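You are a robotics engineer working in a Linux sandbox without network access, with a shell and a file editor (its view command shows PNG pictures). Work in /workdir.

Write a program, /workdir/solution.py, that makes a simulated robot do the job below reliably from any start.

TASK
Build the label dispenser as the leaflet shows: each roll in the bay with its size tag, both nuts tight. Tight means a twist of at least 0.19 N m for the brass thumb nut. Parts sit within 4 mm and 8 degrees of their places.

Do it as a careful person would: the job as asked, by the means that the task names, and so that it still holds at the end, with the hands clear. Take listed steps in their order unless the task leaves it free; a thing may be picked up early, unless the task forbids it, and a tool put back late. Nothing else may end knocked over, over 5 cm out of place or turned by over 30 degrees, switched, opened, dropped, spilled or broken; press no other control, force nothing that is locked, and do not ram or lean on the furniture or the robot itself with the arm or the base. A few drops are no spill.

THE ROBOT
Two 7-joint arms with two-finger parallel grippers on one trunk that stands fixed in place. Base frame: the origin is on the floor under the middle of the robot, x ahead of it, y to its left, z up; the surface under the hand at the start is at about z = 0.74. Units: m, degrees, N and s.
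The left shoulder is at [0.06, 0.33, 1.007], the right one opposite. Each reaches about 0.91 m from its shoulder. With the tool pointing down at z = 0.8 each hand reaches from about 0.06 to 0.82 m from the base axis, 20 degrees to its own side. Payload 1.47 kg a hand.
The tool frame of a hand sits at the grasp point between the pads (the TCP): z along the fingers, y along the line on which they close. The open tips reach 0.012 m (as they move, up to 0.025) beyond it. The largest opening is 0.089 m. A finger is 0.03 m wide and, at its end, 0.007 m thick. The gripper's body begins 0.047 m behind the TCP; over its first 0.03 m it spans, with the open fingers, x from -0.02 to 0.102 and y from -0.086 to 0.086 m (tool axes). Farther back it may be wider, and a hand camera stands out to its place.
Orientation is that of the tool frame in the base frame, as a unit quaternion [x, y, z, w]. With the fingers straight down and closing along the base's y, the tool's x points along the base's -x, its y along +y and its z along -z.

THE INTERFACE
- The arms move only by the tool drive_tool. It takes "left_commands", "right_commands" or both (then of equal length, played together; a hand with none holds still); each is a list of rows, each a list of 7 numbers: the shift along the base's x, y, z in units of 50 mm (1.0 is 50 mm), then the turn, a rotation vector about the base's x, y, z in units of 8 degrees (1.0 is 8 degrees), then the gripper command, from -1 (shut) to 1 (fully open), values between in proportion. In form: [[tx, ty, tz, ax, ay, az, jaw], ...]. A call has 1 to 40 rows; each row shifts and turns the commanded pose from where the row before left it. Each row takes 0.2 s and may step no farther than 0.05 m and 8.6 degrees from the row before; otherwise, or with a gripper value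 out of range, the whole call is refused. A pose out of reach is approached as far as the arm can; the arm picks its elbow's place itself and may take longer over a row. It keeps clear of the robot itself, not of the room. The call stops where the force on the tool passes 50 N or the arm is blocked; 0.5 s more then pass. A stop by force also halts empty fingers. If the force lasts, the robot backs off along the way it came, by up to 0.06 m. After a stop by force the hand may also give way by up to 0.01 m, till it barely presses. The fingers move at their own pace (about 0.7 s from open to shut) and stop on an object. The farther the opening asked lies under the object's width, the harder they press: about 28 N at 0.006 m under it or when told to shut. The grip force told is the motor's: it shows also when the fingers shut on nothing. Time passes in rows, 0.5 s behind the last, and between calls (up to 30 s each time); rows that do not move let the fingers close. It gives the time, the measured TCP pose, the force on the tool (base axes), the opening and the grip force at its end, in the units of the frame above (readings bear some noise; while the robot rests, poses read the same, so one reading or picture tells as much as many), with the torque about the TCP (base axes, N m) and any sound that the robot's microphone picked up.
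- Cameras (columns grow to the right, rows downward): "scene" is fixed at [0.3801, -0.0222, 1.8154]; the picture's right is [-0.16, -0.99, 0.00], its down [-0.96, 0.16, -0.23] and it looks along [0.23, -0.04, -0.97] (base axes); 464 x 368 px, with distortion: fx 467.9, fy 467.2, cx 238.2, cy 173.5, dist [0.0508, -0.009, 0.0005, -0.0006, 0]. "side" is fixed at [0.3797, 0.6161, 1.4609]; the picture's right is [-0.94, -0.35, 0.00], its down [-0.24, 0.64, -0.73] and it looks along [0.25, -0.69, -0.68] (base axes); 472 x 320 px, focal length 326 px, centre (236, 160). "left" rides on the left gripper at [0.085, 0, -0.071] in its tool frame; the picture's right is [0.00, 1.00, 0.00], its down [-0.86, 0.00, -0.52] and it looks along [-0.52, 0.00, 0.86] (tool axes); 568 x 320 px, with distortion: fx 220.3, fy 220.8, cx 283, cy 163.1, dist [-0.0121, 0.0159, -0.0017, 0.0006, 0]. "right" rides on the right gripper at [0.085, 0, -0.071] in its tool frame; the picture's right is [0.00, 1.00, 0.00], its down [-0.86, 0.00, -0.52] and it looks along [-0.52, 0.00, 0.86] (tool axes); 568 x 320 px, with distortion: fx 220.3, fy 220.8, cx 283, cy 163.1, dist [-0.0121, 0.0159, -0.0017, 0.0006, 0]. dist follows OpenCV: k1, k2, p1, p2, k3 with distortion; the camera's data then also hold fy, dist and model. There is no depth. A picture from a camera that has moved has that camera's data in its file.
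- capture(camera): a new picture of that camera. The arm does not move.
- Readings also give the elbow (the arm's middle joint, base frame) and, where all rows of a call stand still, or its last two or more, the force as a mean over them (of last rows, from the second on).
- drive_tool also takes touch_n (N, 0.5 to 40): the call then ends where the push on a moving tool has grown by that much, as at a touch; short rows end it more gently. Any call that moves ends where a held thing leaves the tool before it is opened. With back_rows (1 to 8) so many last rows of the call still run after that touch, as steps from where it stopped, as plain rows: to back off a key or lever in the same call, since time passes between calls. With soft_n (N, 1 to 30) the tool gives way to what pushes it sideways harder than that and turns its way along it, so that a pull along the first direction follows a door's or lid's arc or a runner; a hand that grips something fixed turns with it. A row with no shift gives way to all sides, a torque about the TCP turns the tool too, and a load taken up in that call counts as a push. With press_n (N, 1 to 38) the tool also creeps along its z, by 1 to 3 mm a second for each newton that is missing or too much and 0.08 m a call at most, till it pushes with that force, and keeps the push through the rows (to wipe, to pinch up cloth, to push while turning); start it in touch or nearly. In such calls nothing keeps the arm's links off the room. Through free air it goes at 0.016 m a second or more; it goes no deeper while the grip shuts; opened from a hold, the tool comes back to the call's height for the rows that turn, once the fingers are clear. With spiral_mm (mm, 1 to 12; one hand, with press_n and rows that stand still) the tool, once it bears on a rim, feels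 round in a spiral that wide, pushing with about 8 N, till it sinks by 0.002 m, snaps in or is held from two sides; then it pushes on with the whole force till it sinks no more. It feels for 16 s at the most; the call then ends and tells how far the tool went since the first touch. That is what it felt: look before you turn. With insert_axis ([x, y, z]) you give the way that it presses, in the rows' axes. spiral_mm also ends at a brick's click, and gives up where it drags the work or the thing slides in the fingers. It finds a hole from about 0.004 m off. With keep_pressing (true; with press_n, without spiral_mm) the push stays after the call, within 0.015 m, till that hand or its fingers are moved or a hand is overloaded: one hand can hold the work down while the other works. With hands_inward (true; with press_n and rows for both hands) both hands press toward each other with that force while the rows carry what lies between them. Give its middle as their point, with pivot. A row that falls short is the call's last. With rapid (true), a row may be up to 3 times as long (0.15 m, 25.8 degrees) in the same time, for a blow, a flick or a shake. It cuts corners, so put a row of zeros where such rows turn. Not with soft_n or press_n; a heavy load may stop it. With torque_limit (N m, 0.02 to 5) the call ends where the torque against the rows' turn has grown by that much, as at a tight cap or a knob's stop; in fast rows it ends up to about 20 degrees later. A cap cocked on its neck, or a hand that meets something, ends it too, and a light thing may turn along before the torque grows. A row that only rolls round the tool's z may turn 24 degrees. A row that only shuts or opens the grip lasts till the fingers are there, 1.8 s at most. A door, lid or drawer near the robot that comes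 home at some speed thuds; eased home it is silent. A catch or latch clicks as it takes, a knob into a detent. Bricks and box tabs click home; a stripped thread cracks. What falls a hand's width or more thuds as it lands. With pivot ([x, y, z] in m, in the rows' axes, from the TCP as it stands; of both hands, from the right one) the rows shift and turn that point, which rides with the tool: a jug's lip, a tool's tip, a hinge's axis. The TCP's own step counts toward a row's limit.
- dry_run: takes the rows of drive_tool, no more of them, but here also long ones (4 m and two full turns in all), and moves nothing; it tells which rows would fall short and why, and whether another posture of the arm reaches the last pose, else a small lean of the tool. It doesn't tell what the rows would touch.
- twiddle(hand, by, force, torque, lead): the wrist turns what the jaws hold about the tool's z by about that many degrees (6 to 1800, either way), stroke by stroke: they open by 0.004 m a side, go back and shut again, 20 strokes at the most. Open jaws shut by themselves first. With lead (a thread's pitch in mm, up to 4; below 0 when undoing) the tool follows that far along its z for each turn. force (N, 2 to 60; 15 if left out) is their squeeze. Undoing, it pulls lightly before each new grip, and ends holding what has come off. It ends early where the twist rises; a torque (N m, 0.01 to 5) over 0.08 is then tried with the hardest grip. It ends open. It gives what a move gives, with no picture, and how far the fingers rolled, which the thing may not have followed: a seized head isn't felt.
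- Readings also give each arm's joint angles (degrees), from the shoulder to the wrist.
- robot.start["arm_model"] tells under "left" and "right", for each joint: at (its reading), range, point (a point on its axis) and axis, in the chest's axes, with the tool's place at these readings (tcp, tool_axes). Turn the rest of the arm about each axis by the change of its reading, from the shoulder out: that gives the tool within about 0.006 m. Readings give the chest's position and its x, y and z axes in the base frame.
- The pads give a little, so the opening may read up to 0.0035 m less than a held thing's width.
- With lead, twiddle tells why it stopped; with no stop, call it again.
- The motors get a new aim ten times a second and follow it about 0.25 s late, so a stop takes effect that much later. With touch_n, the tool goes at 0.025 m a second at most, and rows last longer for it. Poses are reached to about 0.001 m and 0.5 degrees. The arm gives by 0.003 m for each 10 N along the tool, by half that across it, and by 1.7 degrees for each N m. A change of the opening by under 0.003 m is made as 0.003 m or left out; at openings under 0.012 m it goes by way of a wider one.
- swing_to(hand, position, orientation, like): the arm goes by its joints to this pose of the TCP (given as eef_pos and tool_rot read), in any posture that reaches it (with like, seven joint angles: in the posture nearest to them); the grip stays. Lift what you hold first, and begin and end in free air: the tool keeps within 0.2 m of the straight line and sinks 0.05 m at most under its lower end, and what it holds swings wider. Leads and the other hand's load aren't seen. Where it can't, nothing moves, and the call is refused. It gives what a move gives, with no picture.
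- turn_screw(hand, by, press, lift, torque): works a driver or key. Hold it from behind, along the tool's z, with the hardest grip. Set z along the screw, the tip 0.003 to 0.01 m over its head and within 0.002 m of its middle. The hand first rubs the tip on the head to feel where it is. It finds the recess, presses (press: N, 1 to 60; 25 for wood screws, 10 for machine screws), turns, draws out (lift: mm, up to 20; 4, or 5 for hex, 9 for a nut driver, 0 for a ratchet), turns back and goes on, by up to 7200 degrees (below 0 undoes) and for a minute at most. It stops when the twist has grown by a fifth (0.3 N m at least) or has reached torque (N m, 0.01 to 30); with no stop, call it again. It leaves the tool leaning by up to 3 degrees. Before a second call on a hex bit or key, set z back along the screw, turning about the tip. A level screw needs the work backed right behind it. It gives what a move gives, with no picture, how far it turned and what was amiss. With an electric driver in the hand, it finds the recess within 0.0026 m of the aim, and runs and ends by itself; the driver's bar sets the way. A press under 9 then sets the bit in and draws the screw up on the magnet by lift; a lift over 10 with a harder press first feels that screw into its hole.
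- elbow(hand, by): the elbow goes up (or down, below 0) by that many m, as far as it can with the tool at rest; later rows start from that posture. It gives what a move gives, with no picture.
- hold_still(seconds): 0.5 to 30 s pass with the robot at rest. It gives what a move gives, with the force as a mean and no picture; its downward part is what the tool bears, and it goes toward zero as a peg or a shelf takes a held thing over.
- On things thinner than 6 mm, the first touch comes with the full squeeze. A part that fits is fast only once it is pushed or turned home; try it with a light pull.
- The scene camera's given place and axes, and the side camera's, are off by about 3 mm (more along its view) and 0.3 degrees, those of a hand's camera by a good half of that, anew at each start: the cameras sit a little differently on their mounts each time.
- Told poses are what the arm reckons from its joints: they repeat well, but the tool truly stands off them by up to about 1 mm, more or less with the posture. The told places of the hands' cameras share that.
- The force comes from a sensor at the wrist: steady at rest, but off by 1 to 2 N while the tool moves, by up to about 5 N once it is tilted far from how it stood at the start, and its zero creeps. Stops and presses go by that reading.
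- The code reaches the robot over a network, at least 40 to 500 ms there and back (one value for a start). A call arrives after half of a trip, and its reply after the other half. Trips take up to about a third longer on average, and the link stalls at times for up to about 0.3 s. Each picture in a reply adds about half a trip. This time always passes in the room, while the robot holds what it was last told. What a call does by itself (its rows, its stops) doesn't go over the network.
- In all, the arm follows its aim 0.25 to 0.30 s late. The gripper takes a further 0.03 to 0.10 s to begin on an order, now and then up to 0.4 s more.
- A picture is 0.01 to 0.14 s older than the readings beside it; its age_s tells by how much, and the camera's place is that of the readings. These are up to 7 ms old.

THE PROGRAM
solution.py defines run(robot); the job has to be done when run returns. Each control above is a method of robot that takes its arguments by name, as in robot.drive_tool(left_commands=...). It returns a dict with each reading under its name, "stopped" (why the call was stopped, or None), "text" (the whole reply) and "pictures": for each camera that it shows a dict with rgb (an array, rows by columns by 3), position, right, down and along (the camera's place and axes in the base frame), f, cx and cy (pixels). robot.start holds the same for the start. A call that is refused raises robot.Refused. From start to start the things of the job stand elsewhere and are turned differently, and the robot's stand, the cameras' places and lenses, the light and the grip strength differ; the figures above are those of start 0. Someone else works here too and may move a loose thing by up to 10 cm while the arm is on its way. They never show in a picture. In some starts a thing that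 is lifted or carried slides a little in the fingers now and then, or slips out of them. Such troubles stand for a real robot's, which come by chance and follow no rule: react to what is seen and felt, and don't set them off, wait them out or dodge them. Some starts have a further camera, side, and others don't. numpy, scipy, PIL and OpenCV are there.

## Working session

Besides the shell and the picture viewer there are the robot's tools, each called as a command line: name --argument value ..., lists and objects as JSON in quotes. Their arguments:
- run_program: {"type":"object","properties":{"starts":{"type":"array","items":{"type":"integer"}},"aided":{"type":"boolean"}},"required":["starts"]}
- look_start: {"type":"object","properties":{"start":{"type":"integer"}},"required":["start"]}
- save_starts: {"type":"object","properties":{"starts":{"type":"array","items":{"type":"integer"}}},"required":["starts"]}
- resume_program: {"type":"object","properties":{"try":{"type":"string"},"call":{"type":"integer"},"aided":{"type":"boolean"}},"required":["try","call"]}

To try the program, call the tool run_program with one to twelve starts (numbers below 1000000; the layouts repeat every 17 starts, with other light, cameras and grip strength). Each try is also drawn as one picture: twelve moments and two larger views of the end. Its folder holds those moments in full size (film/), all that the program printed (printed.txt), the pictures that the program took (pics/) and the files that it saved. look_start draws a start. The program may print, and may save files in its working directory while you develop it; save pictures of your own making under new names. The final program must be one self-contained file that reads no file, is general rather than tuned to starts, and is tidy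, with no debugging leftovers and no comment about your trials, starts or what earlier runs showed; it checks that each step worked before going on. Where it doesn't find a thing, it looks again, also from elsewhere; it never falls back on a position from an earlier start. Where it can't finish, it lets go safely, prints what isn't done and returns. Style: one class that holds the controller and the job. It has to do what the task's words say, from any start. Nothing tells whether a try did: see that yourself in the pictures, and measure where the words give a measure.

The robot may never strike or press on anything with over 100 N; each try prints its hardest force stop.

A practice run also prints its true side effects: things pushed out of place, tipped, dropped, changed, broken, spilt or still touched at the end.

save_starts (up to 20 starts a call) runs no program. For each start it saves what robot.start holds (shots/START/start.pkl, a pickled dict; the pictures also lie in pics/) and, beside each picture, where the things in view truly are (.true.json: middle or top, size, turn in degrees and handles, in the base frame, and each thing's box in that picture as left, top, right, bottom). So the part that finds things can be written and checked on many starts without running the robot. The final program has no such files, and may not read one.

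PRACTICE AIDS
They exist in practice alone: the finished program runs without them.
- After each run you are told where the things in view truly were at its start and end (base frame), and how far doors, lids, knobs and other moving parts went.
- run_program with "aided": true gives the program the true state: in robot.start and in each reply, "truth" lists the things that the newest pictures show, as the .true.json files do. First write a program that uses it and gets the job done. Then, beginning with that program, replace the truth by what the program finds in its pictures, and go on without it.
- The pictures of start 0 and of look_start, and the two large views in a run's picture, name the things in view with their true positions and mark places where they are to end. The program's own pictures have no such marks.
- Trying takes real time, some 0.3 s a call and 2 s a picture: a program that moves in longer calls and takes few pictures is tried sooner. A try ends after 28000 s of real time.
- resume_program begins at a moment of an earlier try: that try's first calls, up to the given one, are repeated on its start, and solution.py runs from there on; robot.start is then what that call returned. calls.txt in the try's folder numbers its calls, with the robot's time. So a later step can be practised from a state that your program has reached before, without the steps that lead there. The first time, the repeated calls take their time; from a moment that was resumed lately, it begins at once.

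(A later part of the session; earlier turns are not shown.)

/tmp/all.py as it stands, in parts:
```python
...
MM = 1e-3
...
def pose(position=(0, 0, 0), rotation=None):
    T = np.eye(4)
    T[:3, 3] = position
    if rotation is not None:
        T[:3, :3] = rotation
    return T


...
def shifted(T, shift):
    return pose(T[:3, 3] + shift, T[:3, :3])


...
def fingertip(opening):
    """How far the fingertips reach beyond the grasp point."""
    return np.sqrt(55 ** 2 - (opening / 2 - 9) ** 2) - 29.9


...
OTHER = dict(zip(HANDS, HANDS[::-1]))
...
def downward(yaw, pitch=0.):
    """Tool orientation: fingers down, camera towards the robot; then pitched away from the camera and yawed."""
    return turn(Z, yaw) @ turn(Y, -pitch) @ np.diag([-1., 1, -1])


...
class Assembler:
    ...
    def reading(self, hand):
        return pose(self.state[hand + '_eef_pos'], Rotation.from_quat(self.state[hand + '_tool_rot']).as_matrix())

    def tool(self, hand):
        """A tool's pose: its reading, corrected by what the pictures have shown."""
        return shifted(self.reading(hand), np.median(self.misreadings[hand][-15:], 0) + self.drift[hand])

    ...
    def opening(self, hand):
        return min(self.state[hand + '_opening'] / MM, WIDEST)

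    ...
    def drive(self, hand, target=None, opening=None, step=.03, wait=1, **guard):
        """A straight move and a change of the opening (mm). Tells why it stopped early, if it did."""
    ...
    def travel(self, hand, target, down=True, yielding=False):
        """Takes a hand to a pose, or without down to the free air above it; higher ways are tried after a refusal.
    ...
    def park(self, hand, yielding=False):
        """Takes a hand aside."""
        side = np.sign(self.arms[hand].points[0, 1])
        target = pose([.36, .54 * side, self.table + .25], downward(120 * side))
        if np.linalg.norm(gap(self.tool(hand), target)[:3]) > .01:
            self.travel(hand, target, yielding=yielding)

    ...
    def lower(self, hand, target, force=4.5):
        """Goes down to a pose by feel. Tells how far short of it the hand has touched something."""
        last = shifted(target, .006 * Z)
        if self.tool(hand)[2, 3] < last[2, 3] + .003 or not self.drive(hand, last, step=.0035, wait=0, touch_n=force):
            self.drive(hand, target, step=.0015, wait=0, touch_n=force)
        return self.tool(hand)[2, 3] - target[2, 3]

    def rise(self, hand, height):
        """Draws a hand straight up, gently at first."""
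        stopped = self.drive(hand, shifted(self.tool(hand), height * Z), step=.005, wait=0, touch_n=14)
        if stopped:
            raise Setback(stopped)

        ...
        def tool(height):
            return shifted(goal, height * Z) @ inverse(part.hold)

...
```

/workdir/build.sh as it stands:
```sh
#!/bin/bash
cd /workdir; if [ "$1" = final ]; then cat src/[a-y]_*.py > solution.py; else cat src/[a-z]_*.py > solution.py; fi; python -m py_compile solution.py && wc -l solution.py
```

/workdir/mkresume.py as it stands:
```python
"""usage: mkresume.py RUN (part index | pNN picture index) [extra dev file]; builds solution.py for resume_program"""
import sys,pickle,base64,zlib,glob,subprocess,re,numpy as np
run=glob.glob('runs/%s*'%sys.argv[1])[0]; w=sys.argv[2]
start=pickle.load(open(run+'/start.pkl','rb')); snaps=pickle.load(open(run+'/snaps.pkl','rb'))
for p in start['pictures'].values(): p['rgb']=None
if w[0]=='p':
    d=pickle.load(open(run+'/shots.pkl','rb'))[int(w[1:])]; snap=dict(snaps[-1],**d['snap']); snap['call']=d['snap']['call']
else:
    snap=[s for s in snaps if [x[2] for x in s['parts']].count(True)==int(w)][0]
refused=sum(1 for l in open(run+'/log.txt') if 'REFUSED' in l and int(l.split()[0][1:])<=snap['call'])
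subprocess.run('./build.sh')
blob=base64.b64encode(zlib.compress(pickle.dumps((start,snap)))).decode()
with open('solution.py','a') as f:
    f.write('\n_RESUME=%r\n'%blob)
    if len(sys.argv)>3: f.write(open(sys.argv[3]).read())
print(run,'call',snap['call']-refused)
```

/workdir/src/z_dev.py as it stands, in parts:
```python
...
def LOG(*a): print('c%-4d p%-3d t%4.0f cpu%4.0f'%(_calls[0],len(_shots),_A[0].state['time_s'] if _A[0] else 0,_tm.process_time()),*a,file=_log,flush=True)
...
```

View /workdir/v/d122.png

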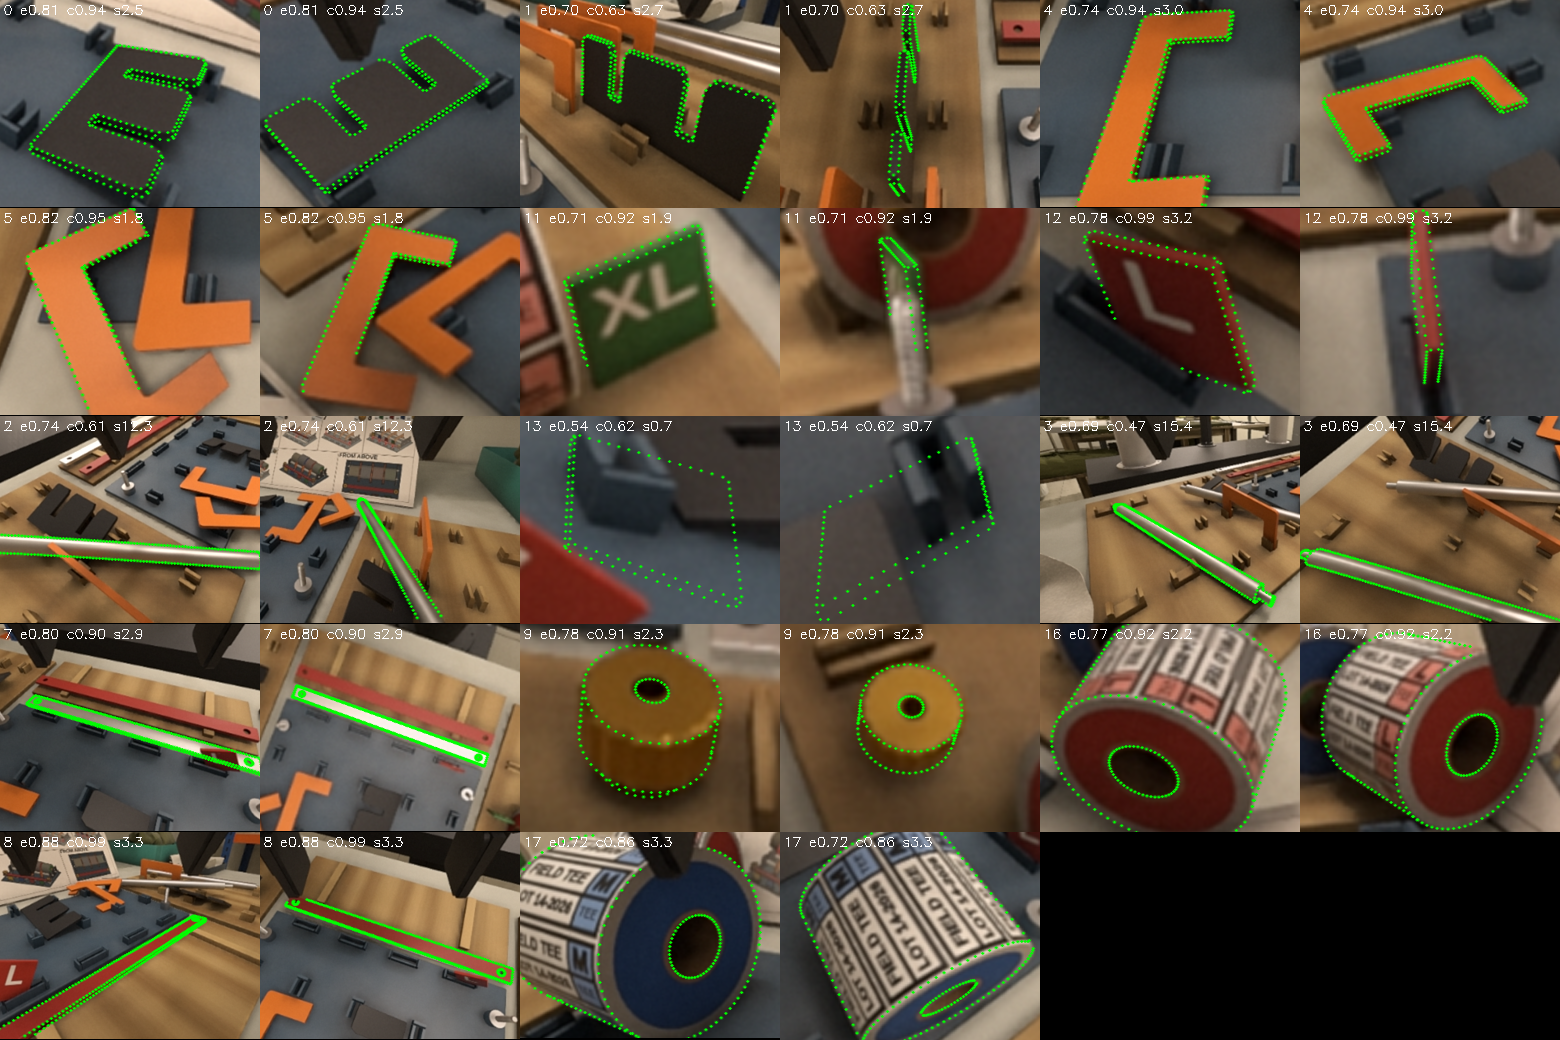

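View /workdir/v/d125.png

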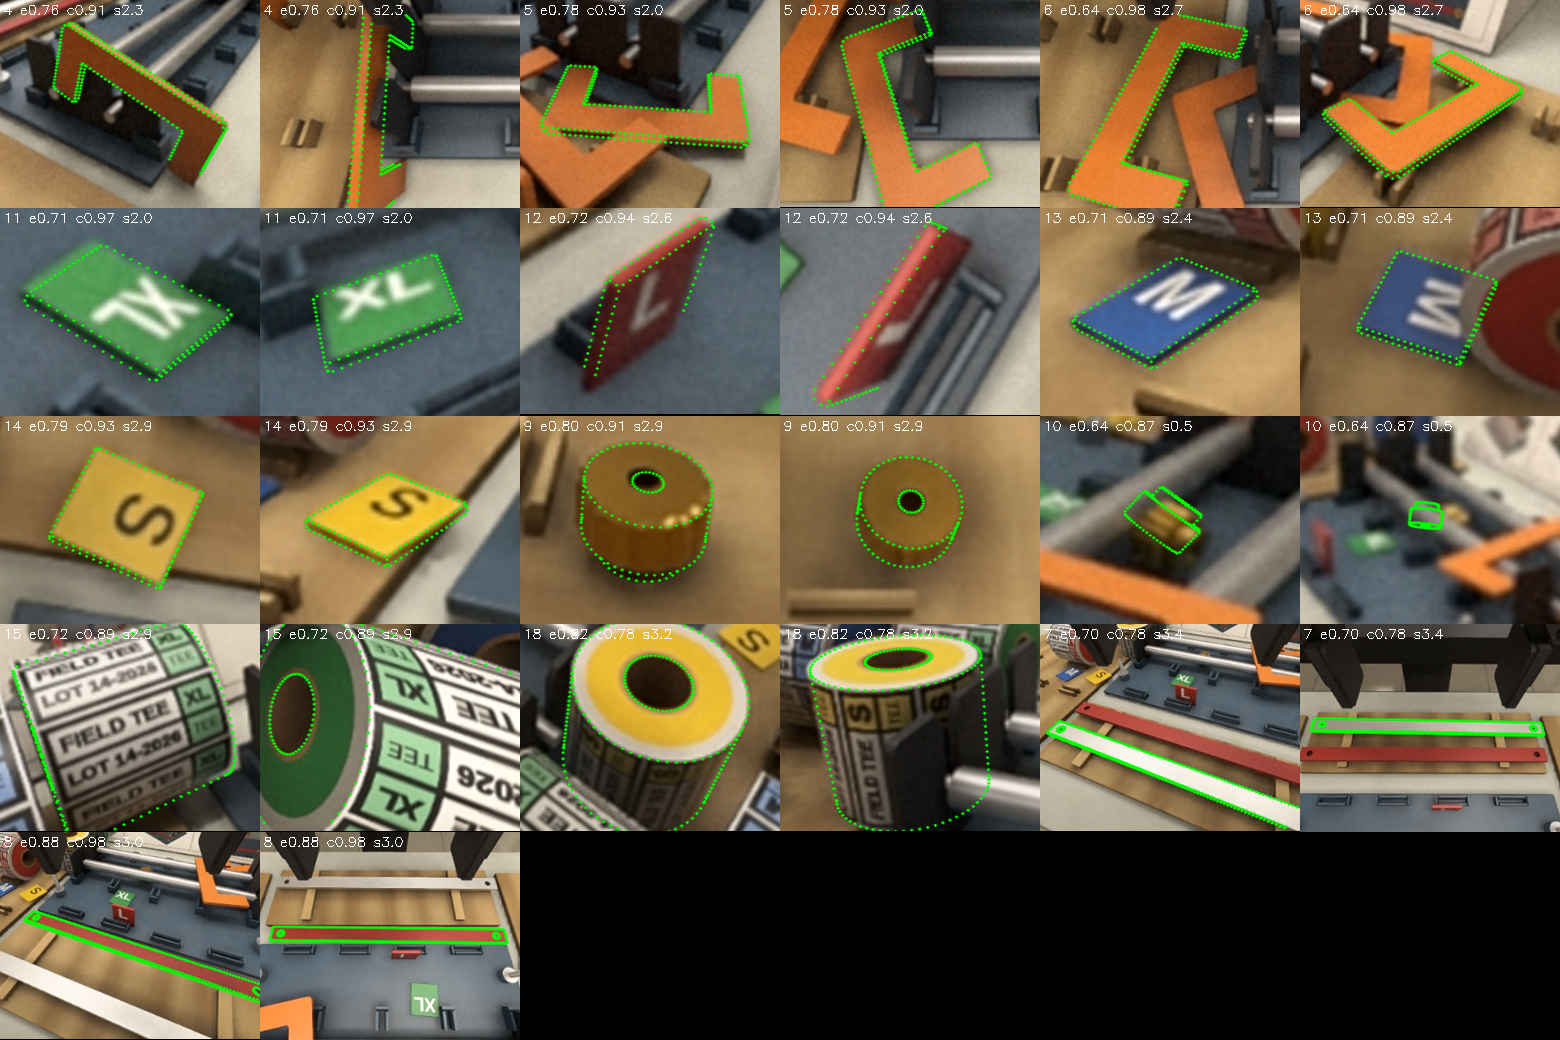

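```bash
cd /workdir && cat > x_touch.py <<'E'
def _dev(a):
    for hand,y in (('right',-.035),('left',.035)):
        a.park(OTHER[hand])
        for w,yaw in ((89,90),(60,90),(36,90),(36,0),(14,0),(0,0)):
            T=a.base.pose@pose([-.02+.05*(yaw==90),y,.008+fingertip(w)*MM],downward(yaw+(180 if hand=='left' else -180)))
            a.travel(hand,T,down=False); a.drive(hand,opening=w,wait=3)
            s=a.lower(hand,shifted(T,-.005*Z),3)
            z1=a.tool(hand)[2,3]; f1=a.state[hand+'_wrist_force']; a.drive(hand,wait=3)
            LOG('touch',hand,w,'%.1f'%a.opening(hand),'real-nominal tip %.2f'%((z1-T[2,3])*1000),f1,'later %.2f'%((a.tool(hand)[2,3]-T[2,3])*1000),a.state[hand+'_wrist_force'],'table %.2f'%(a.table*1000),'told %.2f'%((a.reading(hand)[2,3]-a.tool(hand)[2,3])*1000))
            a.rise(hand,.03)
E
python mkresume.py 019_start106 0 x_touch.py
```

```text
1978 solution.py
runs/019_start106 call 42
```

resume_program --try "019_start106" --call 42

```text
start 106: the program ran to its end; ended at 214 s after 78 calls; force stops 0; side effects: none; picture: runs/021_start106/film.png
truly, at the start (base frame, m): dispenser base middle [0.6, 0.0, 0.762], turned -90.0 degrees; notched cheek middle [0.463, -0.203, 0.775], turned -90.0 degrees; notched cheek middle [0.463, -0.248, 0.775], turned -90.0 degrees; roll divider middle [0.613, -0.203, 0.775], turned -90.0 degrees; roll divider middle [0.613, -0.248, 0.775], turned -90.0 degrees; roll divider middle [0.613, -0.293, 0.775], turned -90.0 degrees; bed roller middle [0.538, -0.348, 0.764], turned 0.0 degrees; bed roller middle [0.539, -0.398, 0.764], turned 0.0 degrees; small size roll middle [0.57, 0.35, 0.78], turned -90.0 degrees; small size tag middle [0.485, 0.263, 0.764],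 turned -90.0 degrees; medium size roll middle [0.675, 0.24, 0.786], turned -90.0 degrees; medium size tag middle [0.485, 0.391, 0.764], turned -90.0 degrees; large size roll middle [0.57, 0.24, 0.784], turned -90.0 degrees; large size tag middle [0.485, 0.199, 0.764], turned -90.0 degrees; extra large size roll middle [0.676, 0.331, 0.782], turned 87.0 degrees; extra large size tag middle [0.485, 0.327, 0.764], turned -90.0 degrees
truly, at the end (base frame, m): dispenser base middle [0.6, 0.0, 0.762], turned -90.0 degrees; notched cheek middle [0.463, -0.203, 0.775], turned -90.0 degrees; notched cheek middle [0.463, -0.248, 0.775], turned -90.0 degrees; roll divider middle [0.613, -0.203, 0.775], turned -90.0 degrees; roll divider middle [0.613, -0.248, 0.775], turned -90.0 degrees; roll divider middle [0.613, -0.293, 0.775], turned -90.0 degrees; bed roller middle [0.538, -0.348, 0.764], turned 0.0 degrees; bed roller middle [0.539, -0.398, 0.764], turned 0.0 degrees; small size roll middle [0.57, 0.35, 0.78], turned -90.0 degrees; small size tag middle [0.485, 0.263, 0.764], turned -90.0 degrees; medium size roll middle [0.675, 0.24, 0.786], turned -90.0 degrees; medium size tag middle [0.485, 0.391, 0.764], turned -90.0 degrees; large size roll middle [0.57, 0.24, 0.784], turned -90.0 degrees; large size tag middle [0.485, 0.199, 0.764], turned -90.0 degrees; extra large size roll middle [0.676, 0.331, 0.782], turned 87.0 degrees; extra large size tag middle [0.485, 0.327, 0.764], turned -90.0 degrees
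```

```bash
cd /workdir && grep -E "touch |Error|CRASH" runs/021_start106/log.txt | grep -v "stop drive" | cut -c20-200
```

```text
u   3 touch right 89 88.8 real-nominal tip 0.10 [0.1, 0.1, 0.4] later 0.10 [0.0, 0.0, 0.1] table 740.52 told -0.53
u   3 touch right 60 60.0 real-nominal tip -0.12 [-0.5, -0.1, 0.9] later -0.12 [-0.4, -0.1, 0.6] table 740.52 told -0.53
u   3 touch right 36 36.0 real-nominal tip -0.04 [0.0, 0.1, 0.6] later -0.04 [-0.1, 0.0, 0.5] table 740.52 told -0.53
u   3 touch right 36 36.0 real-nominal tip 5.26 [0.1, -0.1, 0.6] later 5.26 [0.0, 0.0, 0.5] table 740.52 told -0.53
u   3 touch right 14 14.1 real-nominal tip 0.05 [-0.1, 0.0, 0.3] later 0.05 [0.0, -0.1, 0.1] table 740.52 told -0.53
u   3 touch right 0 0.0 real-nominal tip -0.14 [-0.2, -0.3, 0.8] later -0.14 [0.0, -0.1, 0.2] table 740.52 told -0.53
u   3 touch left 89 88.8 real-nominal tip 0.49 [-0.2, 0.3, 0.8] later 0.49 [0.0, 0.2, 0.7] table 740.52 told 0.68
u   3 touch left 60 60.0 real-nominal tip 0.57 [0.3, 0.2, 1.0] later 0.57 [0.2, 0.2, 0.6] table 740.52 told 0.68
u   3 touch left 36 36.0 real-nominal tip 0.44 [0.3, 0.1, 0.7] later 0.54 [0.1, 0.1, 0.4] table 740.52 told 0.68
u   3 touch left 36 36.0 real-nominal tip 5.24 [-0.3, 0.1, 1.0] later 5.74 [0.5, -0.6, 1.1] table 740.52 told 0.68
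u   3 touch left 14 14.1 real-nominal tip 0.24 [0.1, 0.1, 0.7] later 0.24 [0.1, 0.0, 0.3] table 740.52 told 0.68
u   3 touch left 0 0.0 real-nominal tip 0.24 [0.0, 0.3, 0.2] later 0.24 [0.2, 0.2, 0.0] table 740.52 told 0.68
```

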